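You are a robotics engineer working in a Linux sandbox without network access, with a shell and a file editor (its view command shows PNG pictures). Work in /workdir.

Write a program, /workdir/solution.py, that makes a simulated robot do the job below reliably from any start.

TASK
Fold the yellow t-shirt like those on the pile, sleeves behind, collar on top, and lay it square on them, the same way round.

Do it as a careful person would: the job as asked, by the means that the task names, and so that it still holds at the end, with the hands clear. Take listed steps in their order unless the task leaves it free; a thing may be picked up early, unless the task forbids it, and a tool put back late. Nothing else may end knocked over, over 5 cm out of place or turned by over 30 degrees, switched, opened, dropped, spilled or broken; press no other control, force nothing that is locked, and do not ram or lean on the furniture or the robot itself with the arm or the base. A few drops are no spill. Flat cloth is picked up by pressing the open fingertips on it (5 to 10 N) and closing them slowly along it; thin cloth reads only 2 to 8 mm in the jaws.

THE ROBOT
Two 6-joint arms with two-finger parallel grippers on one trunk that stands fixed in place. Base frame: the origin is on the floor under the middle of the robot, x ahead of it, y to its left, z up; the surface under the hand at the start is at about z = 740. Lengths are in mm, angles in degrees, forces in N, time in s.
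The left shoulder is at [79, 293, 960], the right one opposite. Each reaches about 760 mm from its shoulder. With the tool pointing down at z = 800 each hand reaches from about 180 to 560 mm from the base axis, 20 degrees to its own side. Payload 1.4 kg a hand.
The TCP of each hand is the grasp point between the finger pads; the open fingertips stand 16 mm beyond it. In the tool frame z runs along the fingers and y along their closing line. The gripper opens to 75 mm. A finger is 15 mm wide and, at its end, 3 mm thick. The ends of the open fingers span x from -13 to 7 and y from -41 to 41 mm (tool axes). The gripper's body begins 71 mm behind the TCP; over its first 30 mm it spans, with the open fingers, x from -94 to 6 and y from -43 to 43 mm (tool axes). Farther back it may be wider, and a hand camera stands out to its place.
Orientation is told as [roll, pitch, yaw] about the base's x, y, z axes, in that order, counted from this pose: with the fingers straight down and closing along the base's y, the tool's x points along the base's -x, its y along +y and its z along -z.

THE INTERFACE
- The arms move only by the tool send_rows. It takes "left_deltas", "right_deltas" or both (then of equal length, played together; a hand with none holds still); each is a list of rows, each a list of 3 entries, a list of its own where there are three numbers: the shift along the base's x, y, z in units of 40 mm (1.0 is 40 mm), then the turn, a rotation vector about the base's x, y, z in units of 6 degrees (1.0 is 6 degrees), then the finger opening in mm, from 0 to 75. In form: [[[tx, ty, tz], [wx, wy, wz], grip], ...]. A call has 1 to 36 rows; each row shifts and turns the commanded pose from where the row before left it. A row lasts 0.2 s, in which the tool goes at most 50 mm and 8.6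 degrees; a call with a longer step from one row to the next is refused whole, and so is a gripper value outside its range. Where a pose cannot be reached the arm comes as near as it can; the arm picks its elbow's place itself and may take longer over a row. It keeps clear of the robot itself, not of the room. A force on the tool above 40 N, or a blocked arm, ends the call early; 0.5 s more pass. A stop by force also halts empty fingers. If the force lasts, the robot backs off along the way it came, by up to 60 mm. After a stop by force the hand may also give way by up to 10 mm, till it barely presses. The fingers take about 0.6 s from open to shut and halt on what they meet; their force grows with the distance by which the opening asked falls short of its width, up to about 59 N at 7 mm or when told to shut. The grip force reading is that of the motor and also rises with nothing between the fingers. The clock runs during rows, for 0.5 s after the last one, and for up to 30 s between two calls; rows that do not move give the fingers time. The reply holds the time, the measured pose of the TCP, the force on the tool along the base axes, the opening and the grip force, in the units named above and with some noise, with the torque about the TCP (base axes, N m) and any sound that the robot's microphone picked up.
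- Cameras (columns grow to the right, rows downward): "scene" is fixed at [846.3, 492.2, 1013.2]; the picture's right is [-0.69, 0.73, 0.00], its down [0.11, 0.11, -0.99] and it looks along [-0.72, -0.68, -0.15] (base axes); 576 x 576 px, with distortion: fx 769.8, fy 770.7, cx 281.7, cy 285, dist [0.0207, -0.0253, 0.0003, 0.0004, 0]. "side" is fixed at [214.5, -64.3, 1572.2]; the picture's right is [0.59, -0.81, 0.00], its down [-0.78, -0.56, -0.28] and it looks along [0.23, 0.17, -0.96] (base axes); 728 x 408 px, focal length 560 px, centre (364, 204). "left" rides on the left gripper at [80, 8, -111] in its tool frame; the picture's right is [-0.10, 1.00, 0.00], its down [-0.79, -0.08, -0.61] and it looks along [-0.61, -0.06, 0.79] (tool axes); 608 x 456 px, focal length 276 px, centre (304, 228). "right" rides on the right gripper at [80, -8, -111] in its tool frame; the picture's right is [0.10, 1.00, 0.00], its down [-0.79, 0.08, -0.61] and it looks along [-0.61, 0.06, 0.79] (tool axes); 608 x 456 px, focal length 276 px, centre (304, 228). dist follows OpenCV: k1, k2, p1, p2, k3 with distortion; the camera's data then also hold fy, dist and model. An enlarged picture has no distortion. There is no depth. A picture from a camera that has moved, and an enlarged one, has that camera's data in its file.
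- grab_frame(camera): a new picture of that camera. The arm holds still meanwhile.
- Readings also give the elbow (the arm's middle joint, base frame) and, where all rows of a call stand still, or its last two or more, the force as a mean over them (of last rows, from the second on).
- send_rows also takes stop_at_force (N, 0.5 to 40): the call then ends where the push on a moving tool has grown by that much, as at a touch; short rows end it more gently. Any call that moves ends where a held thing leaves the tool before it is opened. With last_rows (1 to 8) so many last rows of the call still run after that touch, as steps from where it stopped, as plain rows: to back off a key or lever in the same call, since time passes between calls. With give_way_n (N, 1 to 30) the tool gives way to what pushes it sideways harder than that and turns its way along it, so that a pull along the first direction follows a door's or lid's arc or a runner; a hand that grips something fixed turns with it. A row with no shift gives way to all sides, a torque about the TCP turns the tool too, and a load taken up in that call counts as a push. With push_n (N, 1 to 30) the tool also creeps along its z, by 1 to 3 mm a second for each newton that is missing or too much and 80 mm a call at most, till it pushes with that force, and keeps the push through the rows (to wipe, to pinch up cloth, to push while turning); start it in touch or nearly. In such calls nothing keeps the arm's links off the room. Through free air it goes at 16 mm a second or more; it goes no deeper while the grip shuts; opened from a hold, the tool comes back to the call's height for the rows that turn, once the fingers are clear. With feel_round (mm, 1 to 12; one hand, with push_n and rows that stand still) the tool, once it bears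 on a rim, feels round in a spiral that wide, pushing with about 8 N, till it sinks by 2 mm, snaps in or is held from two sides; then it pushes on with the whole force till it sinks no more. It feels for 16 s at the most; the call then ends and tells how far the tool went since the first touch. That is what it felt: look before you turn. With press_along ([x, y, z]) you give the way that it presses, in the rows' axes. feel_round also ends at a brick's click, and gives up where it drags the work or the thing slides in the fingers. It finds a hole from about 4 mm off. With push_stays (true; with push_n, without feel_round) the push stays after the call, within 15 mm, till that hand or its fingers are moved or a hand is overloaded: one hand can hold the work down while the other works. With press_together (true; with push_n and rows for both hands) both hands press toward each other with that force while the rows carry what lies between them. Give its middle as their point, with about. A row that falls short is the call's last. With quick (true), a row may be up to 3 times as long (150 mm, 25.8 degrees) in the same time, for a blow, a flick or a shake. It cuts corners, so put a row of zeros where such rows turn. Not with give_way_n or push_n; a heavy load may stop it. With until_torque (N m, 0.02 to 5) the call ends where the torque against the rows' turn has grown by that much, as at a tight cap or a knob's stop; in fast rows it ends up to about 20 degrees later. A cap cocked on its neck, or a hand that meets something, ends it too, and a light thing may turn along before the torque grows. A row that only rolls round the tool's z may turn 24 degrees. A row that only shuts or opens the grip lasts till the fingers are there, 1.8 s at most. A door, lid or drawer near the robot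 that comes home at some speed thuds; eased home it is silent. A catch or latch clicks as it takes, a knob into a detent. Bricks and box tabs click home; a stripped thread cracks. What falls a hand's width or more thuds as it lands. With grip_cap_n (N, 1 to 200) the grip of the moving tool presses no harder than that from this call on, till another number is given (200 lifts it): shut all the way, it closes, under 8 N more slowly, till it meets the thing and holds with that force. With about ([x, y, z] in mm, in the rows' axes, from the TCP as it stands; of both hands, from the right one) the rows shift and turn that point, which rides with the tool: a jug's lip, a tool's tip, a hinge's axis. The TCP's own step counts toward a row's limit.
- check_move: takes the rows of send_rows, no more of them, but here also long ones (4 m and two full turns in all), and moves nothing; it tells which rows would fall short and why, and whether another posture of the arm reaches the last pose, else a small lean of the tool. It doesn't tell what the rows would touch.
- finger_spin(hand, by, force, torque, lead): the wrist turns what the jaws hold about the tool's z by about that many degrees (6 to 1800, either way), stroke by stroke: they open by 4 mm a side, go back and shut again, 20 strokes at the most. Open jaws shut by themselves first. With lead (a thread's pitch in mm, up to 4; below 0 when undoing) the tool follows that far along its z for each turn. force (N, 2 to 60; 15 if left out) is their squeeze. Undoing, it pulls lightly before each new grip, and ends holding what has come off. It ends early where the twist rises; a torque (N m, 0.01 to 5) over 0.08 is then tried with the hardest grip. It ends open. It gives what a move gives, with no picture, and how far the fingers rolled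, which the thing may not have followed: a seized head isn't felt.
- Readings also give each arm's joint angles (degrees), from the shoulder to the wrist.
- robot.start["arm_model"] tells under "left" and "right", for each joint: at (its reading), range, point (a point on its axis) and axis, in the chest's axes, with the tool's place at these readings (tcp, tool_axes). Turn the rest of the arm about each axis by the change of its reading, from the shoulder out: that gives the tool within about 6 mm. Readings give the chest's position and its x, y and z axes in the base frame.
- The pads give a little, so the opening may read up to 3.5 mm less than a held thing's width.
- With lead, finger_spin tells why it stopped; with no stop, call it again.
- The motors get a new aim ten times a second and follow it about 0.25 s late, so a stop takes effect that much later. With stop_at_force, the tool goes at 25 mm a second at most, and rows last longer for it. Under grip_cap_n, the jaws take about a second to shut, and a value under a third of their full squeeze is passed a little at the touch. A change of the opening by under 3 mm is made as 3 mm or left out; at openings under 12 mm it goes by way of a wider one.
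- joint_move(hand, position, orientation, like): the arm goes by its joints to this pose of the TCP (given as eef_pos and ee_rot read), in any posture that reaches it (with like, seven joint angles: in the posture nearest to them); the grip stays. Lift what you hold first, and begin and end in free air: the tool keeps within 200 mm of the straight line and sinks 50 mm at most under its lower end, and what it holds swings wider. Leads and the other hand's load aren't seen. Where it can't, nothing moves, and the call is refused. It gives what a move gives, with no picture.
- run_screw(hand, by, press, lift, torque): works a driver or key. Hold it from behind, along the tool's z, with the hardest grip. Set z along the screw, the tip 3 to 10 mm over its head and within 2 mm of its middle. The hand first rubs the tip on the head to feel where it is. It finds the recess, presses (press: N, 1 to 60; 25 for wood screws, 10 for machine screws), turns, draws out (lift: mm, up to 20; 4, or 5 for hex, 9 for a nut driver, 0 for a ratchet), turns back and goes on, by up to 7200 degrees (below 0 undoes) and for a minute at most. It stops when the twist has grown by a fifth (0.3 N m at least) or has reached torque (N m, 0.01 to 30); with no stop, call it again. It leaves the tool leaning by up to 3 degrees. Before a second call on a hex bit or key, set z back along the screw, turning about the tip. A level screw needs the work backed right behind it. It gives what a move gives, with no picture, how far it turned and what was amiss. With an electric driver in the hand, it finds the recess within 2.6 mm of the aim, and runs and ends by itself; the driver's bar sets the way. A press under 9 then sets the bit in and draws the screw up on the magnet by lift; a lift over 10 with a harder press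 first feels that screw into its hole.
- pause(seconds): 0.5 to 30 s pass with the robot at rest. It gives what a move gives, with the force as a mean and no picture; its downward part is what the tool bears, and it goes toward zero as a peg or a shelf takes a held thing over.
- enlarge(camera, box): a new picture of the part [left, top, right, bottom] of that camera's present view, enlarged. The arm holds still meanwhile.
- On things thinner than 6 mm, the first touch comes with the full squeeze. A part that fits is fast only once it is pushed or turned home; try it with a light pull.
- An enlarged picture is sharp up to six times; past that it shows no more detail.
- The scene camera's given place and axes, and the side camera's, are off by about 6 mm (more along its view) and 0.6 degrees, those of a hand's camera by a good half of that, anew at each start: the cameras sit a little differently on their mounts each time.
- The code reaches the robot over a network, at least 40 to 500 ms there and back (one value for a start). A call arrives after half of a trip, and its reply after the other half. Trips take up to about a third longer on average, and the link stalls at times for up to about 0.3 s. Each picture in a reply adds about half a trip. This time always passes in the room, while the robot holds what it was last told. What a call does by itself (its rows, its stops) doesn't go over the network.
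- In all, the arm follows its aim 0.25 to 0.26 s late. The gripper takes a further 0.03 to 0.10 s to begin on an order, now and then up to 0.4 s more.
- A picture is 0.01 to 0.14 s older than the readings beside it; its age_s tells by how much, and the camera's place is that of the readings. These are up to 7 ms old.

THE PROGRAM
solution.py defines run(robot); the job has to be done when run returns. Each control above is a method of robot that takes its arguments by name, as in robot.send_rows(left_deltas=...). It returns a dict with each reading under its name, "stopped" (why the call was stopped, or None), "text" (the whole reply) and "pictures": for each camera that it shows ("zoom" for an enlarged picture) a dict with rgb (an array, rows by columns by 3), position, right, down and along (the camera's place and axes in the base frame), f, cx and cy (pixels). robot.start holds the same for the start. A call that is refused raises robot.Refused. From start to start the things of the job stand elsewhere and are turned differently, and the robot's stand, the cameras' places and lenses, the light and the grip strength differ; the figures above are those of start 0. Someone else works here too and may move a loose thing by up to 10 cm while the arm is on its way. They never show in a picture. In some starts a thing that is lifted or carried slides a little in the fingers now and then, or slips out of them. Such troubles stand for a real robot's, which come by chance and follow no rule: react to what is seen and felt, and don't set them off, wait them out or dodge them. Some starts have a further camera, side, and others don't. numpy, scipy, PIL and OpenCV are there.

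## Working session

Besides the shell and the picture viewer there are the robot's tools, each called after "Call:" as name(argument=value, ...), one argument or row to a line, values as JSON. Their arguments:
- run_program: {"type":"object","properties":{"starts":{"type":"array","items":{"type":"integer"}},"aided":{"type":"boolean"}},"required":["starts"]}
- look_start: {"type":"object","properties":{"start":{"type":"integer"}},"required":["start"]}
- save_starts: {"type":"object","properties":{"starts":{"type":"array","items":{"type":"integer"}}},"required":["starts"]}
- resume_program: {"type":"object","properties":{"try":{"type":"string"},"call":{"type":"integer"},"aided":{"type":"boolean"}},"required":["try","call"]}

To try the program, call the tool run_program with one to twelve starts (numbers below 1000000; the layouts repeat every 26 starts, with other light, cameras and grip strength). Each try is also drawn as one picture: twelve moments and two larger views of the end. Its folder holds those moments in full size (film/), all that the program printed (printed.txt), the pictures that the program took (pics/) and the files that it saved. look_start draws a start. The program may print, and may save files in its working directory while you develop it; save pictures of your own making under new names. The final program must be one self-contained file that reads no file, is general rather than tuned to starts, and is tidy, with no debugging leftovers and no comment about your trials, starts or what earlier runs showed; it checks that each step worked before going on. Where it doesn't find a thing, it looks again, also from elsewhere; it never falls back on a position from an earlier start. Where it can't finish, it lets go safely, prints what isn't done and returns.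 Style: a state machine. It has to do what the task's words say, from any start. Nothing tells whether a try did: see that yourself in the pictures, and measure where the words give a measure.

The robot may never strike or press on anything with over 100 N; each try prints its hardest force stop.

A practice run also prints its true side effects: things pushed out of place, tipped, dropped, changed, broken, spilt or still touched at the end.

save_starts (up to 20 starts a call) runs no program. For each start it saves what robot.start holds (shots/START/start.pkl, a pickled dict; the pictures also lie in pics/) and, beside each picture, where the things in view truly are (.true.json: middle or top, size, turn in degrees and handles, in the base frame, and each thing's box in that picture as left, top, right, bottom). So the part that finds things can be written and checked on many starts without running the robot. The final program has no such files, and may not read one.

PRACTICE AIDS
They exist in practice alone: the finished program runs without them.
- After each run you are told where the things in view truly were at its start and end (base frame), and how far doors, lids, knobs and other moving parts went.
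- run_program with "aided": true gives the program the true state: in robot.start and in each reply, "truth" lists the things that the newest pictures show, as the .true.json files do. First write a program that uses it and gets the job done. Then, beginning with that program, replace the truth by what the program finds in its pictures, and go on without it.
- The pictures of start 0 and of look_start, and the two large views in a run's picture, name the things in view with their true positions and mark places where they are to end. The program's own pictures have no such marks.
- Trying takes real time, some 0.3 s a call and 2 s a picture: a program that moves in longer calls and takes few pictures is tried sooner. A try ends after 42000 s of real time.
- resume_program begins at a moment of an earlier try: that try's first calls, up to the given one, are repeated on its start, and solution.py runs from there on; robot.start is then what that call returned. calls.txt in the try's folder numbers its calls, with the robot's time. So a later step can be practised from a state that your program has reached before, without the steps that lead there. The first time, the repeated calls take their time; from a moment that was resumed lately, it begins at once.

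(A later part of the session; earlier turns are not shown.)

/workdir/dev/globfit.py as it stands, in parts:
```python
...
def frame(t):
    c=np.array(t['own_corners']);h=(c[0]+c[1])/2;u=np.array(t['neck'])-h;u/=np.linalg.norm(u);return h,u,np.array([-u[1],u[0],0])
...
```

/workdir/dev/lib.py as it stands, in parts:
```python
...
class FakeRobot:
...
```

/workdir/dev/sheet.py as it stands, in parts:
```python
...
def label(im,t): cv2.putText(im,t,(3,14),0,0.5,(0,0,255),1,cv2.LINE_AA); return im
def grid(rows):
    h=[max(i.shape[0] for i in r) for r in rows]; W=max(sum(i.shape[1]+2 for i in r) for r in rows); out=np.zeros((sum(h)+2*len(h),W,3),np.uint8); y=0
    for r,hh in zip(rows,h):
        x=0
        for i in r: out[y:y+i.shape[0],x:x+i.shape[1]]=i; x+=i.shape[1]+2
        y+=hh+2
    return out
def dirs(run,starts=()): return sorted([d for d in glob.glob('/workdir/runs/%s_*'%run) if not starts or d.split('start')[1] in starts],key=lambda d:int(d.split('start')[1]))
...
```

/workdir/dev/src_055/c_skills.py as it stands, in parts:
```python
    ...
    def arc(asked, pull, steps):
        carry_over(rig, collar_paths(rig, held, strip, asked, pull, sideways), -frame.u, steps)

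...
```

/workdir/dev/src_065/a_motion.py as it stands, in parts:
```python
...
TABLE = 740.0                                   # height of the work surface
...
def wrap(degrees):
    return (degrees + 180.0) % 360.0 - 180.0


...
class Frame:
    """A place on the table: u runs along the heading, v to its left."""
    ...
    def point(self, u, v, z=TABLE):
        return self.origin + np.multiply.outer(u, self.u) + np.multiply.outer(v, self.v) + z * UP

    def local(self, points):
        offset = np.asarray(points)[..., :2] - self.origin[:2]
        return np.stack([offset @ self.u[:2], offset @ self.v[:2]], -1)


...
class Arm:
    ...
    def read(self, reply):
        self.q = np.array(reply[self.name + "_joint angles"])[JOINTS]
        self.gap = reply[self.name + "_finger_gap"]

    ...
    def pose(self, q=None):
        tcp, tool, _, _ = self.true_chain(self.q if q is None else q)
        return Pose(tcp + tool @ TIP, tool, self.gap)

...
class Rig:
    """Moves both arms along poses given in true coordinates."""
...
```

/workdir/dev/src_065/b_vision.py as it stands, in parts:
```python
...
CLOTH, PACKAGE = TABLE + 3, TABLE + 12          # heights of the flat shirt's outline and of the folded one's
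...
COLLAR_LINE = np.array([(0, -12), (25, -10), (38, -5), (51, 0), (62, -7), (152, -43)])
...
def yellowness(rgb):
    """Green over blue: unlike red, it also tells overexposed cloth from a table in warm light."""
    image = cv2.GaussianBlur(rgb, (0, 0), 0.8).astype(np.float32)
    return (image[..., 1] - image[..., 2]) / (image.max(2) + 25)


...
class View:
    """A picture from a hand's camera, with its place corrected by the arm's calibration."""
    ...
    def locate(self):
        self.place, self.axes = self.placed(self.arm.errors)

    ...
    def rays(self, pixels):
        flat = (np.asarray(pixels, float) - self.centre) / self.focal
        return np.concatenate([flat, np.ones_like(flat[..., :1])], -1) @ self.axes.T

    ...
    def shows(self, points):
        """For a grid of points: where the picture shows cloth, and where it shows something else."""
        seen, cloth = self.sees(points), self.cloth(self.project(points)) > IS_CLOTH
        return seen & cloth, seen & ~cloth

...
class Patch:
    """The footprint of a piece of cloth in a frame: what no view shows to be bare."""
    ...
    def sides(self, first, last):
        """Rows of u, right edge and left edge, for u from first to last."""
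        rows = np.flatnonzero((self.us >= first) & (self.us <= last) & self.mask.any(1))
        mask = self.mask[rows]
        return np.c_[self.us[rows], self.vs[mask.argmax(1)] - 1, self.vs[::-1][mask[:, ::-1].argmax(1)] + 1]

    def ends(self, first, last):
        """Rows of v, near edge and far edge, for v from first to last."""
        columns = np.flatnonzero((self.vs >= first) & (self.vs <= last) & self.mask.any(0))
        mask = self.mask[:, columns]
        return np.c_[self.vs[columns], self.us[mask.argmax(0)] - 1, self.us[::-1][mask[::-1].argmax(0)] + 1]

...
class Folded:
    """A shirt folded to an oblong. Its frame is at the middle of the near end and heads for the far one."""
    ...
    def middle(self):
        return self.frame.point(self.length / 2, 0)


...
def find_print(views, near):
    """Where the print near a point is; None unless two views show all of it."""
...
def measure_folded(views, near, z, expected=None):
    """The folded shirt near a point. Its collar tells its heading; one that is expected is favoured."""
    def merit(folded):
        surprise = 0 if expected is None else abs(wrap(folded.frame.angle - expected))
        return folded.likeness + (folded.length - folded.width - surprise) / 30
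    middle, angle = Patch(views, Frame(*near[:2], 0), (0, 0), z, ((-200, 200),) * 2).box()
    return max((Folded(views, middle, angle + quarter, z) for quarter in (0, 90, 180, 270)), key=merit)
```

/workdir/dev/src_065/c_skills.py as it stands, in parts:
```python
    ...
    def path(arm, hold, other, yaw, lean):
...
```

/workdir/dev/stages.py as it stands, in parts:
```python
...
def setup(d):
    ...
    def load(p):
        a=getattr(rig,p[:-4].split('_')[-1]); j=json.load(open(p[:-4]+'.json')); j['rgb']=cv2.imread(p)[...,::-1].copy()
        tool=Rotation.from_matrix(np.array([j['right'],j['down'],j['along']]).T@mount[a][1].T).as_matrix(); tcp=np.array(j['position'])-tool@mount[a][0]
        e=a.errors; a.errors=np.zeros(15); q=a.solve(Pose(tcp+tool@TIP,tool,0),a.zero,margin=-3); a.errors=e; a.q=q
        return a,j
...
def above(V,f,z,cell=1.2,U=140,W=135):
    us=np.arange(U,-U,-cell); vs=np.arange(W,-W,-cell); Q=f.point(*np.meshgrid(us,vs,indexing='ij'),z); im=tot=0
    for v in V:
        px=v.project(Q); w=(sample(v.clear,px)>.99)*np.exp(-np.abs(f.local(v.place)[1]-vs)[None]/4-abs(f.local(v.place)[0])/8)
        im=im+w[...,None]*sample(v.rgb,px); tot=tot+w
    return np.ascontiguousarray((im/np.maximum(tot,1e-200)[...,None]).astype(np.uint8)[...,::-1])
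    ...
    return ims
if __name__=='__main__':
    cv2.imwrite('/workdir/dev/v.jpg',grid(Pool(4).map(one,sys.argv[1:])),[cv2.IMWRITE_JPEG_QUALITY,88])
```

```bash
cd /workdir && cat dev/v0.py; echo ----; cat dev/hook.py; echo ----; cat dev/dbg.py; echo; ls runs | sed 's/_.*//' | sort | uniq -c | tail -20; nproc
```

```text
----


# ---- development harness
import os, glob, pickle, time, traceback
START = int(os.path.basename(os.getcwd()).split('start')[1].split('_')[0]) if 'start' in os.path.basename(os.getcwd()) else 0
OUT = open('out.txt', 'w', buffering=1)
np.set_printoptions(linewidth=200, formatter={'float': lambda v: '%.1f' % v})
def say(*a): print(*a, file=OUT)
RESUME = None; STOP = None; TRACE = (); SNAPS = {}
class Halt(BaseException): pass
class Spy:
    def __init__(s, robot): s.r = robot; s.start = robot.start; s.n = 0; s.truth = {}; s.clock = 0; s.note(robot.start); s.state = ''; s.k = 0
    def note(s, r):
        for t in r.get('truth') or []:
            if 'own_corners' in t: s.truth['shirt'] = t
            elif 'folded' in t['name'] and t['centre'][2] > 785: s.truth['pile'] = t
    def tell(s, label):
        t = s.truth.get('shirt')
        if t: say('TRUTH', label, dict(c=np.array(t['own_corners']).round().astype(int).tolist(), neck=t['neck'], top=t['top_z'], centre=t.get('centre'), size=t.get('size'), k=t['corners'], pile=[s.truth.get('pile', {}).get(k) for k in ('centre', 'yaw')]))
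    def snap(s, cam, name):
        try: p = s.grab_frame(camera=cam)['pictures'][cam]['rgb']
        except Exception: return
        cv2.imwrite('s_%03d_%s.jpg' % (s.n, name), p[..., ::-1])
    def zoom(s, rig, arm, name):
        x, y = s.box; p = s.enlarge(camera=arm.name, box=[x - 90, y - 70, x + 90, y + 70])['pictures']['zoom']['rgb']
        cv2.imwrite('s_%03d_%s.jpg' % (s.n, name), p[::-1, ::-1, ::-1])
    def __getattr__(s, name):
        f = getattr(s.r, name)
        if name == 'Refused': return f
        def call(**k):
            r = f(**k); s.n += 1; s.note(r)
            if name in ('send_rows', 'joint_move', 'pause'):
                s.clock = r['clock']
                say('  #%d %s t=%.1f' % (s.n, name[:5], r['clock']), *['%s %s %s g%.1f F%s' % (h[0], np.array(r[h + '_eef_pos']), np.array(r[h + '_ee_rot']), r[h + '_finger_gap'], np.array(r[h + '_ft_force'])) for h in ('left', 'right') if h + '_deltas' in k or k.get('hand') == h], r['stopped'] or '', [r[x] for x in r if 'reach' in x] or '')
            if name == 'check_move' and 'every row is in reach' not in r['text']: say('  #%d check' % s.n, r['text'][:260].replace('\n', ' '))
            return r
        return call
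def freeze(o):
    if isinstance(o, Arm): return ('arm', o.name)
    if isinstance(o, (Frame, Pose, Folded, Patch, View)): return ('obj', type(o).__name__, {k: freeze(v) for k, v in o.__dict__.items() if k != 'yellow'})
    if isinstance(o, list): return [freeze(x) for x in o]
    return o
def thaw(o, rig):
    if isinstance(o, tuple) and len(o) and isinstance(o[0], str):
        if o[0] == 'arm': return getattr(rig, o[1])
        if o[0] == 'obj':
            c = globals()[o[1]]; x = c.__new__(c); x.__dict__.update({k: thaw(v, rig) for k, v in o[2].items()})
            if o[1] == 'View': x.yellow = yellowness(x.rgb)
            return x
    if isinstance(o, list): return [thaw(x, rig) for x in o]
    return o
def keep(name, V):
    pickle.dump([(v.arm.name, v.q, v.arm.errors, v.rgb, v.focal, v.centre, v.mount_place, v.mount_axes, v.clear.astype(np.uint8)) for v in V], open('v_%s.pkl' % name, 'wb'))
def report(s, f, label):
    if 'pile' not in s.truth: return
    t, p = s.truth['shirt'], s.truth['pile']; L = lambda q: (f.frame.local(np.array(q, float)) - (f.length / 2, 0)).round().astype(int).tolist()
    say('REP', label, 'hem', L(t['own_corners'][:2]), 'slv', L(t['own_corners'][2:]), 'neck', L(t['neck']), 'c', L(t['centre']), 'top', int(t['top_z']), *(('pile', L(p['centre']), '%.0f' % wrap(p['yaw'] + 90 - f.frame.angle)) if label != 'package' else ()))
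def overhang(job, views):
    pile = job.pile; patch = Patch(views, pile.frame, (110, 0), job.top[2] + 8, ((-120, 340), (-220, 220)))
    right, left = np.median(patch.sides(20, pile.length - 45)[:, 1:], 0) * (-1, 1) - pile.width / 2
    return np.array([-np.median(patch.ends(-60, 60)[:, 1]), patch.collar()[0] - pile.length, right, left])
def mark_of(job, views):
    m = find_print(views, np.r_[job.pile.middle()[:2], job.top[2] + 22])
    return None if m is None else np.r_[job.pile.frame.local(m) - job.pile.frame.local(job.top), m[2] - job.top[2]]
def brief(p): return None if p is None else '%s %.1f L %.0f W %.0f neck %.0f like %.1f' % (p.middle()[:2], p.frame.angle, p.length, p.width, 0, p.likeness)
def after(name, call):
    f = globals()[name]
    def g(*a, **k):
        r = f(*a, **k); call(r, *a, **k); return r
    globals()[name] = g
def looked(V, rig, *a):
    s = rig.robot; s.V = V; s.k += 1; keep('%02d_%s' % (s.k, s.state), V); s.tell('%02d_%s' % (s.k, s.state))
after('look', looked)
after('fit_shirt', lambda r, *a: say('FIT', r[0].origin[:2], '%.1f share %.2f' % (r[0].angle, r[2])))
after('pinch', lambda r, rig, g: say('PINCH', [(a.name, a.gap) for a in g]))
after('scoop', lambda r, rig, arm, *a: (say('SCOOP', arm.gap, arm.goal.tip)))
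_missing = Patch.missing
def missing(p, v): r = _missing(p, v); say('MISSING %.2f' % r); return r
Patch.missing = missing
_smooth = smooth_out
def smooth_out(rig, arm, outward):
    say('NOTE lag', Frame(0, 0, bearing(outward) + 90).local(arm.pose().tip - arm.goal.tip), '%.1f' % (arm.pose().tip[2] - arm.goal.tip[2])); _smooth(rig, arm, outward)
after('collar_path', lambda r, arm, held, strip, length, pull, sideways, lean, roll: arm.side > 0 and say('COLLAR', lean, roll, '%.0f %.0f' % (length, pull)))
after('lower_length', lambda r, V, f: (say('LOWER', r), keep('lower%d' % len(glob.glob('v_lower*')), V)))
_follow = Rig.follow
def follow(rig, paths, **k):
    s = rig.robot
    _follow(rig, paths, **k)
    if s.state in TRACE and s.state != 'lay_on' and any(a.gap > 0.6 and a.goal.grip in (0, 24, 30) for a in paths): s.snap('scene', s.state); s.tell('trace')
Rig.follow = follow
def watched(name):
    f = getattr(Job, name)
    def state(job):
        s = job.rig.robot; s.state = name; say('STATE', name, 'call', s.n, 't %.0f' % s.clock)
        data = dict(state=name, k=s.k, job={k: freeze(v) for k, v in job.__dict__.items() if k not in ('rig', 'views', 'find_shirt')}, views=freeze(job.views) if name == 'fold_side' and len(job.sides) == 1 else [],
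                    arms={a.name: {k: freeze(v) for k, v in a.__dict__.items()} for a in job.rig.arms})
        pickle.dump(data, open('st_%03d_%s.pkl' % (s.n, name), 'wb'))
        if STOP and STOP(job, name): raise Halt()
        try: r = f(job)
        except Exception as e: say('TROUBLE', name, repr(e)); say([t.name for t in traceback.extract_tb(e.__traceback__)][2:]); raise
        if name in ('find_pile', 'check_pile'): say('PILE', brief(job.pile), job.top[2])
        if name in ('check_strip',) or r is not None and r.__name__ == 'draw_in': say('STRIP', brief(job.strip), job.strip.patch.sides(10, 420)[::25, 1:].T.astype(int).tolist())
        if name == 'check_package': say('PACKAGE', brief(job.package))
        if name == 'inspect': say('OVERHANG', overhang(job, s.V)); say('MARK', mark_of(job, s.V)); report(s, job.pile, 'final')
        if name == 'check_package': report(s, job.package, 'package')
        if name == 'find_shirt': say('ERRORS', job.rig.left.errors, job.rig.right.errors)
        return r
    state.__name__ = name; setattr(Job, name, state)
for _n in [k for k, v in vars(Job).items() if callable(v) and k not in ('__init__', 'run', 'second_look', 'measure_pile', 'fold_lines', 'stage') and v.__code__.co_argcount == 1]: watched(_n)
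def variant(k): pass
def run(robot):
    spy = Spy(robot); variant(START // 26); job = None
    if RESUME and type(robot).__name__ != 'Dry':
        folder, call = RESUME(robot.start); path = sorted(glob.glob('/workdir/runs/%s/st_%03d_*.pkl' % (folder, call)), key=os.path.getmtime)[0]; data = pickle.load(open(path, 'rb'))
        spy.start = {**pickle.load(open('/workdir/shots/%d/start.pkl' % (START % 26), 'rb')), **robot.start}; spy.n = call; spy.k = data['k']
        job = Job(spy)
        for a in job.rig.arms: a.__dict__.update({k: thaw(v, job.rig) for k, v in data['arms'][a.name].items()}); a.read(robot.start)
        job.__dict__.update({k: thaw(v, job.rig) for k, v in data['job'].items()}); job.views = thaw(data['views'], job.rig)
        job.visits[data['state']] -= 1; job.find_shirt = getattr(job, data['state'])
    try: (job or Job(spy)).run()
    except Halt: pass
    except Exception as e: say(traceback.format_exc()); print('CRASH', repr(e)[:150])
----


# ---- development harness
import os, pickle, time
START = int(os.path.basename(os.getcwd()).split('start')[1].split('_')[0]) if 'start' in os.path.basename(os.getcwd()) else 0
OUT = open('out.txt', 'w', buffering=1)
np.set_printoptions(linewidth=200, formatter={'float': lambda v: '%.1f' % v})
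def say(*a): print(*a, file=OUT)
def truth_frame(t):
    c = np.array(t['own_corners']); h = (c[0] + c[1]) / 2
    return Frame(h[0], h[1], bearing(np.array(t['neck']) - h))
class Spy:
    def __init__(s, robot): s.r = robot; s.start = robot.start; s.n = 0; s.truth = robot.start.get('truth'); s.clock = 0; s.log = []
    def __getattr__(s, name):
        f = getattr(s.r, name)
        if name == 'Refused': return f
        def call(**k):
            r = f(**k); s.n += 1
            if r.get('truth'): s.truth = r['truth']
            if name in ('send_rows', 'joint_move', 'pause'):
                s.clock = r['clock']
                say('  #%d %s t=%.1f' % (s.n, name[:5], r['clock']), *['%s %s %s g%.1f F%s' % (h[0], np.array(r[h + '_eef_pos']), np.array(r[h + '_ee_rot']), r[h + '_finger_gap'], np.array(r[h + '_ft_force'])) for h in ('left', 'right') if h + '_deltas' in k or k.get('hand') == h], r['stopped'] or '', [r[x] for x in r if 'reach' in x] or '')
            s.log.append((name, k, r))
            return r
        return call
def mosaic(views, name, z=CLOTH, marks=(), box=(120, 760, -700, 340), cell=1.25):
    r, c = np.indices((int((box[1] - box[0]) / cell), int((box[3] - box[2]) / cell)))
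    P = np.stack([box[1] - r * cell, box[3] - c * cell, np.full(r.shape, z)], -1)
    im = np.zeros(r.shape + (3,)); tot = np.zeros(r.shape)
    for v in views:
        px, o = v.project(P), P - v.place
        w = (sample(v.clear, px) > .99) * (o @ v.axes[:, 2] > 30) * (o[..., 2] ** 2 / (o ** 2).sum(-1)) ** 12
        im += w[..., None] * sample(v.rgb, px); tot += w
    im = np.ascontiguousarray((im / np.maximum(tot, 1e-30)[..., None]).astype(np.uint8)[..., ::-1])
    for m in marks:
        p = np.array(m)[:, :2]; cv2.polylines(im, [np.c_[(box[3] - p[:, 1]) / cell, (box[1] - p[:, 0]) / cell].astype(np.int32)], True, (255, 0, 0), 1)
    cv2.imwrite(name, im)
    return im
def snap(rig, cam, name):
    try: p = rig.robot.grab_frame(camera=cam)['pictures'][cam]['rgb']
    except Exception as e: say('no', cam); return
    cv2.imwrite(name + '.jpg', p[..., ::-1])
def shirt_truth(rig):
    return [t for t in rig.robot.truth if 'own_corners' in t][0]
def tell(rig, label):
    t = shirt_truth(rig); say('TRUTH', label, np.array(t['own_corners']).round().tolist(), t['neck'], t['top_z'], t.get('lies_open'))

     12 054
     12 055
     12 057
     12 059
      1 060
      1 061
      1 062
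      1 063
      1 064
     12 065
     12 067
2
```

```bash
cd /workdir && cat > dev/arcpics.py <<'E'
import sys; sys.path.insert(0,'/workdir/dev')
from sheet import *
rows=[]
for spec in sys.argv[1:]:
    d=dirs(spec[:3],[spec[4:]])[0]; P=[p for p in sorted(glob.glob(d+'/pics/*.png')) if '/000_' not in p]; last=max(k for k,p in enumerate(P) if 'left' in p)
    rows.append([label(np.ascontiguousarray(cv2.imread(p)[::-1,::-1]),spec+' '+p[-9:-4]) for p in P[last:last+2]])
cv2.imwrite('dev/v.jpg',grid(rows),[cv2.IMWRITE_JPEG_QUALITY,88])
E
python3 dev/arcpics.py 067:2997 067:2998 067:2992
```

```text
(no output)
```

View /workdir/dev/v.jpg

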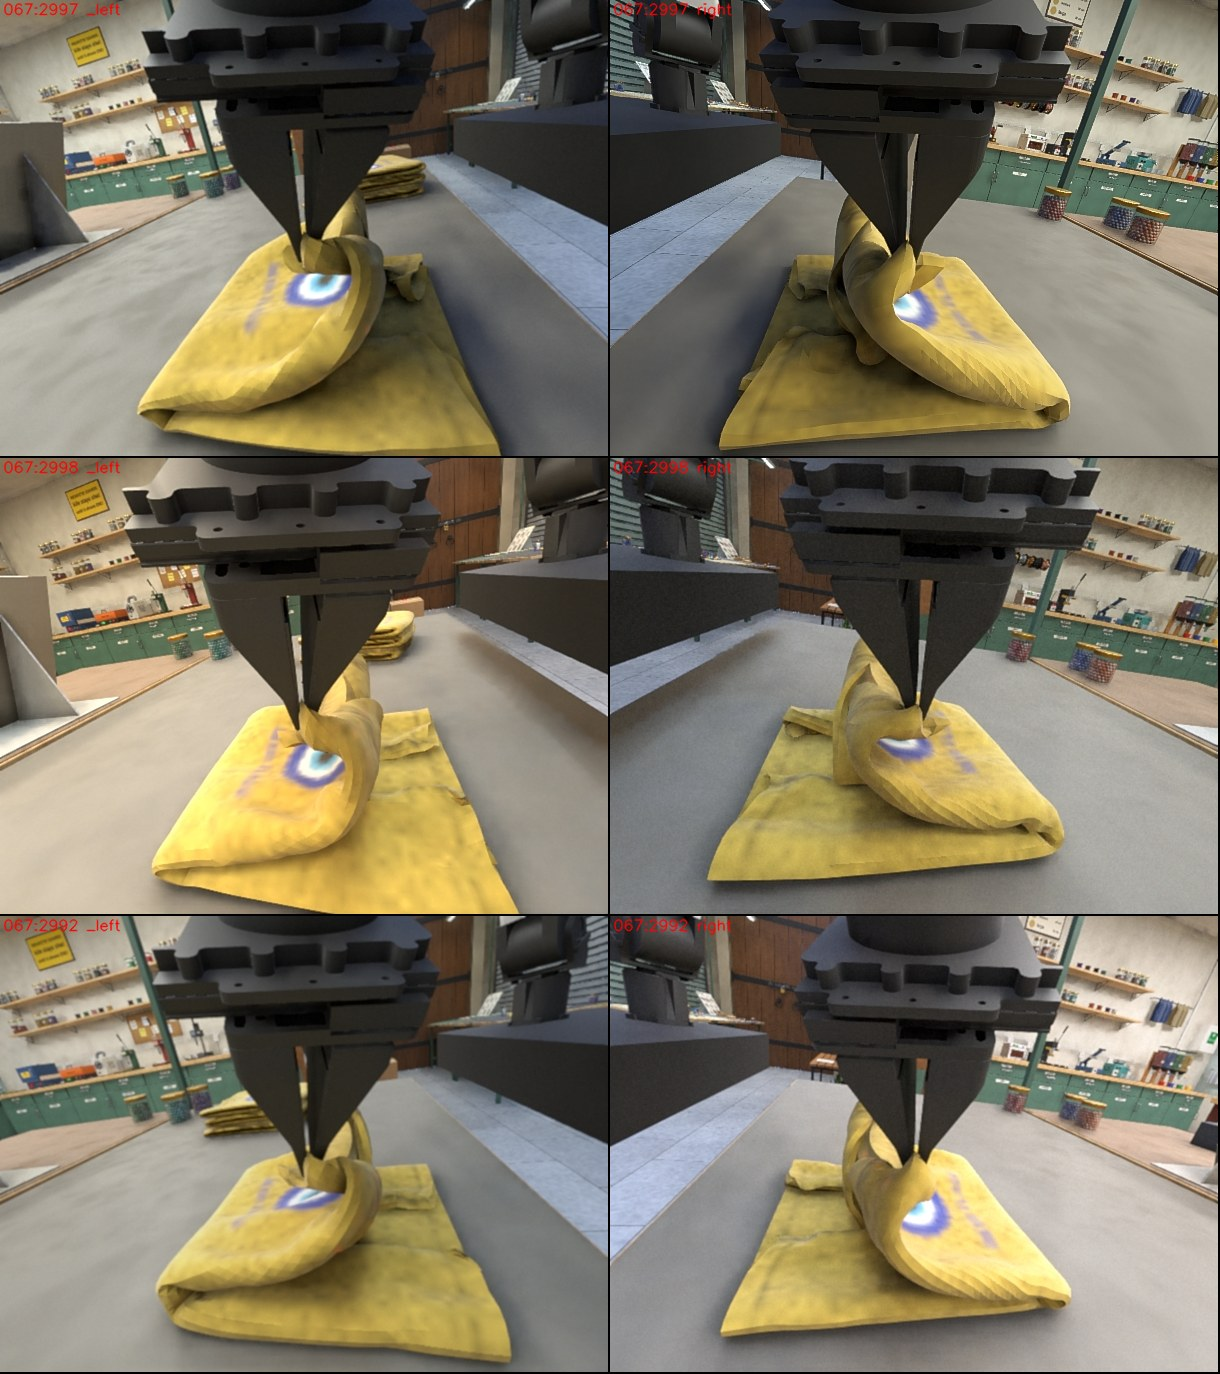

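```bash
cd /workdir && python3 dev/collar_stats.py 059 054 2>&1 | cut -c1-220; cat dev/lib.py; ls runs/059_* -d; ls runs/$(ls runs | grep ^059 | head -1)
```

```text
2970 W182 a3 ['3.5', '2.8'] hem [10, 2] neck [428, 8] slv [342, 54] [292, -12] -> hem [-14, -7] neck [-46, -9] 2 slv [69, -38] [114, -43] 39 L 225 W 184 neck 0 like 2.3
2971 W174 a1 ['2.7', '3.0'] hem [17, 12] neck [434, -5] slv [334, -55] [338, 59] -> hem [1, 8] neck [-32, -2] 2 slv [62, -46] [48, 46] 34 L 223 W 180 neck 0 like 2.2
2973 W184 a2 ['2.6', '2.4'] hem [16, -11] neck [429, -18] slv [317, -75] [332, 38] -> hem [-6, -11] neck [-33, -11] 2 slv [74, -67] [61, 22] 36 L 222 W 188 neck 0 like 2.4
2975 W172 a2 ['2.9', '3.2'] hem [10, -8] neck [433, -9] slv [337, 18] [312, 37] -> hem [-18, -9] neck [-70, -3] 2 slv [55, -46] [38, 28] 35 L 233 W 178 neck 0 like 2.2
2978 W184 a2 ['3.2', '2.4'] hem [32, 1] neck [445, -4] slv [348, -54] [355, 47] -> hem [23, 4] neck [-12, -8] 2 slv [85, -45] [75, 27] 34 L 222 W 206 neck 0 like 1.0
2980 W178 a1 ['2.3', '3.0'] hem [6, 3] neck [422, -1] slv [345, 13] [320, 53] -> hem [-22, 3] neck [-57, 0] -10 slv [44, -50] [25, 40] 35 L 224 W 182 neck 0 like 2.6
2981 W178 a2 ['2.4', '3.0'] hem [11, 17] neck [430, -4] slv [313, -56] [343, 8] -> hem [-5, 26] neck [-36, -6] -3 slv [82, -67] [52, 10] 36 L 219 W 196 neck 0 like 2.8
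2983 W176 a2 ['2.2', '2.5'] hem [15, 1] neck [434, -20] slv [313, 5] [319, 61] -> hem [8, 5] neck [-17, -19] 12 slv [114, 22] [93, -53] 42 L 215 W 194 neck 0 like -0.4
2984 W184 a0 ['3.2', '3.6'] hem [18, -3] neck [430, -14] slv [320, -63] [338, 43] -> hem [-26, -3] neck [-81, -5] 2 slv [20, -48] [2, 27] 37 L 234 W 186 neck 0 like 1.5
2985 W186 a0 ['2.6', '3.2'] hem [6, -3] neck [425, 5] slv [309, -41] [317, 46] -> hem [-21, -9] neck [-45, 2] -38 slv [32, -22] [22, 22] 42 L 239 W 202 neck 0 like 1.2
2986 W184 a1 ['2.2', '3.1'] hem [-1, 4] neck [420, 24] slv [328, -18] [303, 69] -> hem [-7, 8] neck [-37, -2] 2 slv [113, -28] [70, 30] 58 L 219 W 202 neck 0 like 1.6
2987 W188 a-1 ['3.1', '2.5'] hem [11, 1] neck [430, 8] slv [320, 3] [324, 65] -> hem [-6, -3] neck [-45, -4] 2 slv [85, -15] [81, 10] 38 L 226 W 192 neck 0 like 2.3
2888 W178 a3 ['2.7', '2.6'] hem [18, 8] neck [437, -5] slv [324, -71] [332, 47] -> hem [-2, 17] neck [-47, -2] 2 slv [50, -77] [49, 37] 41 L 232 W 184 neck 0 like 2.8
2940 W182 a3 ['1.6', '2.7'] hem [17, 12] neck [436, -3] slv [366, -2] [294, -14] -> hem [10, 12] neck [-36, -2] 2 slv [66, -15] [101, -38] 40 L 235 W 202 neck 0 like 2.5
2951 W178 a2 ['3.0', '3.0'] hem [27, 5] neck [443, -20] slv [337, -71] [337, 60] -> hem [-6, 2] neck [-41, -30] 2 slv [71, -63] [67, 32] 41 L 226 W 196 neck 0 like 2.5
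2952 W182 a2 ['2.7', '2.7'] hem [37, 7] neck [447, -6] slv [308, 13] [338, 50] -> hem [26, 4] neck [-18, -17] 2 slv [102, 13] [78, 34] 34 L 231 W 198 neck 0 like 2.5
2953 W176 a3 ['3.4', '3.4'] hem [25, -1] neck [443, -4] slv [364, -5] [352, 22] -> hem [16, 4] neck [-12, -8] 2 slv [125, 68] [127, -3] 37 L 219 W 194 neck 0 like 2.4
2955 W172 a1 ['2.5', '3.0'] hem [10, -5] neck [429, -17] slv [327, -69] [329, 53] -> hem [-5, -7] neck [-39, -11] -9 slv [44, -61] [47, 41] 36 L 219 W 182 neck 0 like 2.8
2959 W176 a2 ['2.3', '2.3'] hem [4, -3] neck [426, 1] slv [315, -55] [325, 23] -> hem [-35, -8] neck [-62, -10] -20 slv [50, -49] [36, 17] 37 L 216 W 188 neck 0 like 2.4
2960 W182 a1 ['2.3', '2.9'] hem [0, 0] neck [420, 21] slv [304, -32] [314, 75] -> hem [-12, -2] neck [-52, -14] 2 slv [52, -50] [32, 48] 35 L 230 W 190 neck 0 like 2.5
2961 W186 a-0 ['3.4', '2.7'] hem [12, 8] neck [430, 1] slv [330, -39] [324, 66] -> hem [-5, 7] neck [-38, -8] 2 slv [63, -25] [65, 30] 39 L 223 W 194 neck 0 like 2.1
6014 W176 a2 ['3.3', '2.9'] hem [15, -1] neck [434, -10] slv [338, -46] [329, 55] -> hem [8, -4] neck [-14, -14] 5 slv [80, -52] [78, 37] 33 L 214 W 188 neck 0 like -0.9
6061 W172 a3 ['3.1', '3.4'] hem [18, 6] neck [433, 1] slv [337, -53] [343, 21] -> hem [-2, 3] neck [-32, -5] 2 slv [65, -40] [54, 26] 35 L 220 W 174 neck 0 like 3.0
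6077 W174 a2 ['3.0', '3.0'] hem [13, -9] neck [434, -19] slv [324, -73] [341, 2] -> hem [-16, -7] neck [-45, -15] 2 slv [76, -46] [62, 38] 36 L 223 W 178 neck 0 like 2.0
import glob,pickle,sys,os
src=''.join(open(f).read() for f in sorted(glob.glob('/workdir/src/[a-y]_*.py')))
exec(compile(src,'src','exec'))
class FakeRobot:
    def __init__(s,st): s.start=st
def truth_frame(t):
    c=np.array(t['own_corners']);h=(c[0]+c[1])/2
    return Frame(h[0],h[1],bearing(np.array(t['neck'])-h))
np.set_printoptions(linewidth=200,formatter={'float':lambda v:'%6.1f'%v})
def load_views(path, start=None):
    n=int(path.split('_start')[1].split('/')[0]); st=pickle.load(open('/workdir/shots/%d/start.pkl'%(n%26),'rb'))
    rig=Rig(FakeRobot(st)); V=[]
    for name,q,err,rgb,f,c,mp,ma,clear in pickle.load(open(path,'rb')):
        v=View.__new__(View); v.arm=getattr(rig,name); v.arm.errors=err; v.q=q; v.rgb=rgb; v.focal=f; v.centre=c; v.mount_place=mp; v.mount_axes=ma
        v.clear=clear.astype(np.float32); v.yellow=yellowness(rgb); v.locate(); V.append(v)
    return rig,V
_load_views=load_views
def load_views(path, start=None):
    rig,V=_load_views(path)
    if 'balance' in globals():
        r0,V0=_load_views(sorted(glob.glob(os.path.dirname(path)+'/v_01_*.pkl'))[0]); balance(V0)
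        rig.left.tones,rig.right.tones=r0.left.tones,r0.right.tones
    return rig,V
runs/059_start2970
runs/059_start2971
runs/059_start2973
runs/059_start2975
runs/059_start2978
runs/059_start2980
runs/059_start2981
runs/059_start2983
runs/059_start2984
runs/059_start2985
runs/059_start2986
runs/059_start2987
calls.txt
film
film.png
out.txt
pics
printed.txt
solution.py
st_000_find_shirt.pkl
st_025_find_pile.pkl
st_045_centre_shirt.pkl
st_055_check_flat.pkl
st_065_centre_shirt.pkl
st_065_fold_side.pkl
st_090_check_side.pkl
st_100_fold_side.pkl
st_127_check_side.pkl
st_137_draw_in.pkl
st_147_check_strip.pkl
st_157_fold_collar.pkl
st_177_check_package.pkl
st_195_line_up.pkl
st_207_check_package.pkl
st_223_check_pile.pkl
st_223_line_up.pkl
st_239_lay_on.pkl
st_261_draw_back.pkl
st_277_check_package.pkl
st_293_check_pile.pkl
st_293_line_up.pkl
st_309_lay_on.pkl
st_326_inspect.pkl
st_342_finish.pkl
v_01_find_shirt.pkl
v_02_find_pile.pkl
v_03_check_flat.pkl
v_04_check_side.pkl
v_05_check_side.pkl
v_06_check_strip.pkl
v_07_check_package.pkl
v_08_check_package.pkl
v_09_check_pile.pkl
v_10_draw_back.pkl
v_11_check_package.pkl
v_12_check_pile.pkl
v_13_inspect.pkl
v_lower0.pkl
```

```bash
cd /workdir && cat > dev/arc.py <<'E'
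"""arc.py RUN ...: cache strip, arc and first package views of clean runs"""
import sys; sys.path.insert(0,'/workdir/dev')
from stages import *
def pack(V): return [(v.arm.name,v.q,v.arm.errors,v.arm.tones,v.rgb,v.focal,v.centre,v.mount_place,v.mount_axes,v.clear.astype(np.uint8)) for v in V]
def cache(d):
    out='/workdir/dev/arc/%s.pkl'%os.path.basename(d)
    if os.path.exists(out): return
    try:
        P,pairs,get=setup(d); last=max(k for k,p in enumerate(P) if 'left' in p)
        z=lambda p:json.load(open(p[:-4]+'.json'))['position'][2]
        high=[k for k in range(last) if 'left' in P[k] and z(P[k])>1000][-1]
        R=[p for p in P[last+2:] if z(p)>1010]
        pickle.dump(dict(strip=pack(pairs(P[high-2:high+2])),near=pack(pairs(P[high+2:high+4])),arc=pack(pairs(P[last:last+2])),pkg=pack(get(R[:4]))),open(out,'wb'))
    except Exception as e: print(d,repr(e))
def cached(path):
    n=int(path.split('_start')[1][:-4]); rig=Rig(FakeRobot(pickle.load(open('/workdir/shots/%d/start.pkl'%n,'rb')))); out={}
    for key,L in pickle.load(open(path,'rb')).items():
        out[key]=[]
        for name,q,err,tones,rgb,f,c,mp,ma,clear in L:
            v=View.__new__(View); v.arm=getattr(rig,name); v.arm.errors=err; v.arm.tones=tones; v.q=q; v.rgb=rgb; v.focal=f; v.centre=c; v.mount_place=mp; v.mount_axes=ma
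            v.clear=clear.astype(np.float32); v.yellow=yellowness(rgb); v.locate(); out[key].append(v)
    return n,rig,out
if __name__=='__main__':
    os.makedirs('/workdir/dev/arc',exist_ok=True)
    Pool(2).map(cache,[d for r in sys.argv[1:] for d in dirs(r)],1)
E
time python3 dev/arc.py 055 057 065 067; ls dev/arc | wc -l; df -h . | tail -1
```

```text
48
/dev/vda        252G  9.2G   72G  12% /
real	1m1.359s
user	1m54.351s
sys	0m2.427s
```

```bash
cd /workdir && cat > dev/arc2.py <<'E'
import sys; sys.path.insert(0,'/workdir/dev')
from arc import *
def collar_centre(p):
    def misfit(v, end):
        line = np.polyfit(v, end, 1); return np.abs(end - np.polyval(line, v)).mean()
    far = np.median(p.ends(-np.inf, np.inf)[:, 2]); middle = np.median(p.sides(far - 90, far - 40)[:, 1:].mean(1)); fits=[]
    for c in middle+np.arange(-25,26):
        v,_,end=p.ends(c-74,c+74).T
        if len(v)>60: fits.append((misfit(v-c,end-np.interp(np.abs(v-c),*COLLAR_LINE.T)),c))
    return min(fits)[1]
def one(path):
    n,rig,V=cached(path)
    strip=Folded(V['strip'],np.array([468.,0,740]),0,CLOTH,300); f=strip.frame; S=strip.patch
    hem=np.median(S.sides(15,70),0)[1:]; sh=np.median(S.sides(strip.length-65,strip.length-35),0)[1:]; cc=collar_centre(S)
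    tips=[f.local(v.arm.pose(v.q).tip) for v in V['arc'][::-1]]
    E=[]
    for v in V['arc'][::-1]:
        vs=np.arange(40,150.); us=np.arange(15,71,5.)
        c,b=v.shows(f.point(*np.meshgrid(us,v.arm.side*vs,indexing='ij'),TABLE+2)); ok=b.any(1)
        E.append(v.arm.side*np.median(vs[::-1][c[ok][:,::-1].argmax(1)]) if ok.any() else np.nan)
    g=Frame(*f.point(200,0)[:2],f.angle+180)
    im=above(V['pkg'],Frame(*f.point(75,0)[:2],f.angle+180),760,1.5,135,125)
    pk=measure_folded(V['pkg'],f.point(90,0,PACKAGE+12),PACKAGE,f.angle+180); m=find_print(V['pkg'],f.point(90,0,PACKAGE+12))
    pc=f.local(pk.frame.point(pk.length,collar_centre(pk.patch)))
    P=Patch(V['pkg'],f,(90,0),PACKAGE,((-120,300),(-200,200))); side=np.median(P.sides(pc[0]+60,pc[0]+90),0)[1:]; fold=np.median(P.sides(pc[0]+pk.length-45,pc[0]+pk.length-20),0)[1:]
    return dict(n=n,hem=hem,sh=sh,cc=cc,tips=np.array(tips)[:,1],E=np.array(E),pc=pc[1],pr=np.nan if m is None else f.local(m)[1],side=side,fold=fold,ang=wrap(pk.frame.angle-f.angle-180),im=label(im,str(n)),a=f.angle,y=f.origin[1])
if __name__=='__main__':
    R=Pool(2).map(one,sorted(glob.glob('/workdir/dev/arc/*.pkl'))); pickle.dump(R,open('/workdir/dev/arc2.pkl','wb'))
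    np.set_printoptions(formatter={'float':lambda v:'%4.0f'%v})
    for r in R: print(r['n'],'hem',r['hem'],'sh',r['sh'],'cc %3.0f'%r['cc'],'| tips',r['tips'],'%3.0f'%r['tips'].mean(),'E',r['E'],'%3.0f'%r['E'].mean(),'| collar %3.0f print %3.0f'%(r['pc'],r['pr']),'side',r['side'],'fold',r['fold'],'off %3.0f'%(r['pc']-r['side'].mean()))
    I=[r['im'] for r in R[24:]]; cv2.imwrite('/workdir/dev/v.jpg',grid([I[k:k+8] for k in range(0,len(I),8)]),[cv2.IMWRITE_JPEG_QUALITY,88])
E
time python3 dev/arc2.py
```

```text
2964 hem [ -89   89] sh [ -85   83] cc   2 | tips [ -56   45]  -6 E [ -83   90]   4 | collar   3 print -17 side [ -97   93] fold [-107   77] off   5
2965 hem [ -91   89] sh [ -85   83] cc  -4 | tips [ -57   44]  -6 E [ -86   89]   1 | collar  -2 print -10 side [ -99   93] fold [-101   87] off   1
2966 hem [ -89   89] sh [ -83   79] cc  -1 | tips [ -57   45]  -6 E [ -86   89]   1 | collar  -3 print -19 side [ -99   89] fold [-105   79] off   2
2967 hem [ -89   87] sh [ -87   87] cc  -3 | tips [ -59   47]  -6 E [ -86   89]   2 | collar  -6 print -14 side [ -93   83] fold [-101   77] off  -1
2968 hem [ -89   83] sh [ -91   87] cc  -8 | tips [ -65   52]  -7 E [ -84   78]  -3 | collar  -4 print  -9 side [ -99   91] fold [ -97   89] off   0
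2969 hem [ -91   87] sh [ -93   89] cc  -5 | tips [ -65   53]  -6 E [ -89   84]  -3 | collar  -1 print -13 side [ -97   87] fold [-117   83] off   4
2970 hem [ -95   91] sh [ -87   83] cc  -6 | tips [ -58   47]  -5 E [ -89   84]  -2 | collar -13 print -12 side [-101   97] fold [-117   93] off -11
2971 hem [ -81   81] sh [ -85   79] cc   1 | tips [ -56   44]  -6 E [ -78   77]  -0 | collar   2 print -13 side [ -95   83] fold [ -93   77] off   8
2972 hem [ -93   93] sh [ -83   85] cc  -1 | tips [ -59   46]  -7 E [ -93   90]  -2 | collar  -6 print -15 side [-101   99] fold [-123   83] off  -5
2973 hem [ -91   89] sh [ -87   83] cc   3 | tips [ -58   46]  -6 E [ -90   87]  -1 | collar  -9 print -17 side [-107   91] fold [-109   83] off  -1
2974 hem [ -89   85] sh [ -87   81] cc   0 | tips [ -57   43]  -7 E [ -86   84]  -1 | collar   3 print -12 side [ -99   89] fold [-107   85] off   8
2975 hem [ -87   89] sh [ -83   81] cc   3 | tips [ -52   41]  -6 E [ -80   89]   4 | collar  13 print  -7 side [-101   87] fold [ -97   87] off  20
2976 hem [ -87   85] sh [ -91   87] cc  -4 | tips [ -64   49]  -7 E [ -84   86]   1 | collar  -2 print  -7 side [ -97   89] fold [ -93   89] off   2
2977 hem [ -87   87] sh [ -87   85] cc   2 | tips [ -58   49]  -5 E [ -83   86]   2 | collar  -5 print -13 side [ -97   89] fold [-105   77] off  -1
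2978 hem [ -91   91] sh [ -87   81] cc   5 | tips [ -54   47]  -4 E [ -85  nan] nan | collar -21 print -10 side [-101  101] fold [-103   95] off -21
2979 hem [ -81   81] sh [ -83   83] cc  -7 | tips [ -58   46]  -6 E [ -80   79]  -1 | collar  -7 print -19 side [ -95   85] fold [-109   71] off  -2
2980 hem [ -87   85] sh [ -85   83] cc  -5 | tips [ -55   41]  -7 E [ -85  nan] nan | collar -12 print -21 side [ -99   85] fold [-115   69] off  -5
2981 hem [ -87   86] sh [ -79   79] cc   1 | tips [ -51   39]  -6 E [ -82   85]   2 | collar  -8 print  -6 side [ -97   85] fold [ -91   91] off  -2
2982 hem [ -88   87] sh [ -83   81] cc   1 | tips [ -56   41]  -7 E [ -83   87]   2 | collar  -5 print  -8 side [ -97   87] fold [ -95   87] off   0
2983 hem [ -89   87] sh [ -83   83] cc  -7 | tips [ -54   44]  -5 E [ -88   80]  -4 | collar   2 print -15 side [ -93   91] fold [-105   83] off   3
2984 hem [ -95   93] sh [ -89   83] cc   0 | tips [ -62   47]  -8 E [ -91   90]  -0 | collar   0 print  -9 side [ -97   89] fold [ -97   87] off   4
2985 hem [ -88   87] sh [ -89   89] cc  -1 | tips [ -61   49]  -6 E [ -91   86]  -2 | collar -27 print -22 side [-117   91] fold [-125   75] off -14
2986 hem [ -97   97] sh [ -87   81] cc  -3 | tips [ -55   45]  -5 E [ -95  nan] nan | collar  -5 print -16 side [-101   99] fold [-121   89] off  -4
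2987 hem [ -95   93] sh [ -85   83] cc  -6 | tips [ -59   47]  -6 E [ -96   89]  -3 | collar  -9 print -28 side [-103   95] fold [-121   74] off  -5
2988 hem [ -87   87] sh [ -87   85] cc   1 | tips [ -60   46]  -7 E [ -85  nan] nan | collar   1 print -12 side [ -97   89] fold [-109   75] off   5
2989 hem [ -87   89] sh [ -91   89] cc  -2 | tips [ -65   54]  -5 E [ -82   89]   4 | collar  -6 print  -5 side [ -95   93] fold [ -99   91] off  -5
3002 hem [ -85   79] sh [ -91   87] cc   1 | tips [ -58   46]  -6 E [ -83   79]  -2 | collar  14 print  14 side [ -81   97] fold [ -79   99] off   6
3003 hem [ -87   85] sh [ -89   87] cc  -1 | tips [ -60   48]  -6 E [ -79   88]   4 | collar   3 print -17 side [-101   89] fold [-113   71] off   9
3004 hem [ -89   87] sh [ -89   85] cc  -4 | tips [ -58   50]  -4 E [ -84   84]   0 | collar  -2 print -12 side [ -99   91] fold [-106   87] off   2
3005 hem [ -89   87] sh [ -85   83] cc  -5 | tips [ -59   47]  -6 E [ -84   86]   1 | collar -19 print -21 side [ -99   93] fold [-107   77] off -16
3006 hem [ -89   86] sh [ -89   87] cc  -6 | tips [ -61   51]  -5 E [ -86   84]  -1 | collar -23 print -22 side [-107   91] fold [-117   71] off -15
3007 hem [ -91   88] sh [ -89   85] cc  -5 | tips [ -58   49]  -4 E [ -84   86]   0 | collar -11 print -15 side [-103   85] fold [-113   81] off  -2
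3008 hem [ -81   81] sh [ -87   85] cc   2 | tips [ -60   47]  -6 E [ -75   82]   4 | collar   3 print -10 side [ -97   83] fold [-101   75] off  10
3009 hem [ -85   87] sh [ -85   83] cc  -3 | tips [ -55   45]  -5 E [ -82   80]  -1 | collar   6 print -12 side [ -93   87] fold [ -99   83] off   9
3010 hem [ -97   95] sh [ -87   87] cc   1 | tips [ -59   50]  -4 E [ -94   93]  -0 | collar  -4 print -18 side [-105   99] fold [-125   79] off  -1
3011 hem [ -93   93] sh [ -91   89] cc  -4 | tips [ -61   55]  -3 E [ -95   89]  -3 | collar   6 print -19 side [-111   91] fold [-109   90] off  16
2990 hem [ -84   83] sh [ -89   87] cc  -3 | tips [ -61   50]  -6 E [ -85   81]  -2 | collar  10 print -16 side [ -99   89] fold [-117   73] off  15
2991 hem [ -89   87] sh [ -91   87] cc  -3 | tips [ -63   50]  -6 E [ -86   85]  -0 | collar -14 print -15 side [-103   95] fold [-117   83] off -10
2992 hem [ -87   87] sh [ -83   81] cc  -1 | tips [ -54   44]  -5 E [ -78   82]   2 | collar  -8 print  -9 side [ -97   93] fold [ -91   93] off  -6
2993 hem [ -87   87] sh [ -93   89] cc  -2 | tips [ -62   54]  -4 E [ -83   89]   3 | collar   2 print -13 side [ -97   87] fold [-107   83] off   7
2994 hem [ -87   85] sh [ -91   89] cc   2 | tips [ -61   49]  -6 E [ -84   86]   1 | collar   2 print -10 side [ -95   87] fold [-101   81] off   6
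2995 hem [ -86   89] sh [ -87   87] cc   1 | tips [ -59   48]  -5 E [ -82   88]   3 | collar   9 print -19 side [-101   93] fold [-121   65] off  13
2996 hem [ -89   87] sh [ -89   87] cc   0 | tips [ -62   50]  -6 E [ -86   82]  -2 | collar   4 print -13 side [ -99   93] fold [-109   83] off   7
2997 hem [ -87   87] sh [ -83   81] cc   1 | tips [ -53   40]  -6 E [ -85  nan] nan | collar -16 print -22 side [-107   91] fold [-105   85] off  -8
2998 hem [ -91   91] sh [ -87   83] cc   7 | tips [ -59   50]  -5 E [ -88  nan] nan | collar   3 print  -0 side [ -99   87] fold [ -92   91] off   9
2999 hem [ -89   87] sh [ -89   85] cc   1 | tips [ -57   47]  -5 E [ -82   86]   2 | collar   6 print -15 side [-105   85] fold [-109   79] off  16
3000 hem [ -89   87] sh [ -89   85] cc   1 | tips [ -59   50]  -4 E [ -85   88]   2 | collar   3 print -12 side [ -99   91] fold [-105   81] off   7
3001 hem [ -89   83] sh [ -91   85] cc  -6 | tips [ -61   49]  -6 E [ -87   83]  -2 | collar   1 print -11 side [ -99   89] fold [-107   85] off   6
real	0m11.501s
user	0m21.672s
sys	0m0.510s
```

View /workdir/dev/v.jpg

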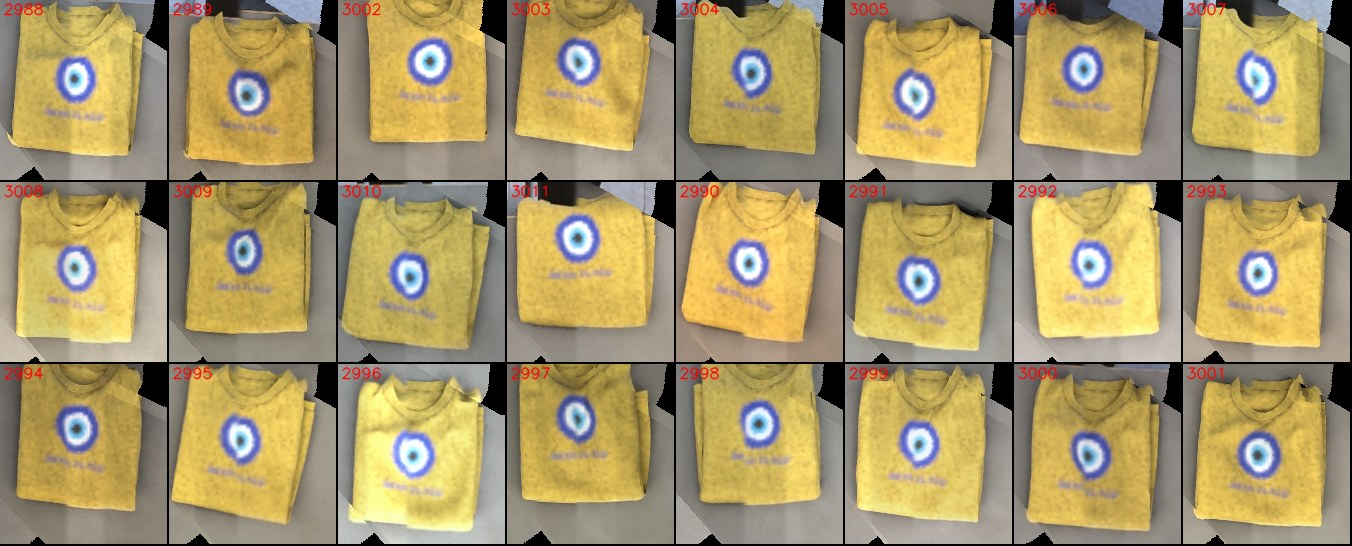

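```bash
cd /workdir && sed -i 's/pkg=pack(get(R\[:4\])))/pkg=pack(get(R[:4])),last=pack(get(lastpkg(P,last,z,get))),end=pack(get(P[-4:])))/' dev/arc.py && python3 - <<'E'
s=open('/workdir/dev/arc.py').read()
s=s.replace("def cache(d):",'''def centre(V):
    aims=[(v.place,v.rays([304,120])/np.linalg.norm(v.rays([304,120]))) for v in V]
    c=np.mean([p+r*(775-p[2])/r[2] for p,r in aims],0); m=find_print(V,c); return c if m is None else m
def lastpkg(P,last,z,get):
    R=[p for p in P[last+2:] if z(p)>1010]
    for k in range(4,len(R),4):
        if centre(get(R[k:k+4]))[2]>790: return R[k-4:k]
def cache(d):''')
open('/workdir/dev/arc.py','w').write(s)
E
rm dev/arc/*; python3 dev/arc.py 055 057 065 067; ls dev/arc | wc -l
cat > dev/arc3.py <<'E'
import sys; sys.path.insert(0,'/workdir/dev')
from arc2 import *
def one(path):
    n,rig,V=cached(path); m=centre(V['last']); pk=measure_folded(V['last'],m,PACKAGE)
    return label(above(V['last'],Frame(*pk.middle()[:2],pk.frame.angle),755,1.3,130,120),str(n))
if __name__=='__main__':
    I=Pool(2).map(one,sorted(glob.glob('/workdir/dev/arc/*.pkl')))
    cv2.imwrite('/workdir/dev/v.jpg',grid([I[k:k+8] for k in range(0,len(I),8)]),[cv2.IMWRITE_JPEG_QUALITY,88])
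E
python3 dev/arc3.py
```

```text
48
```

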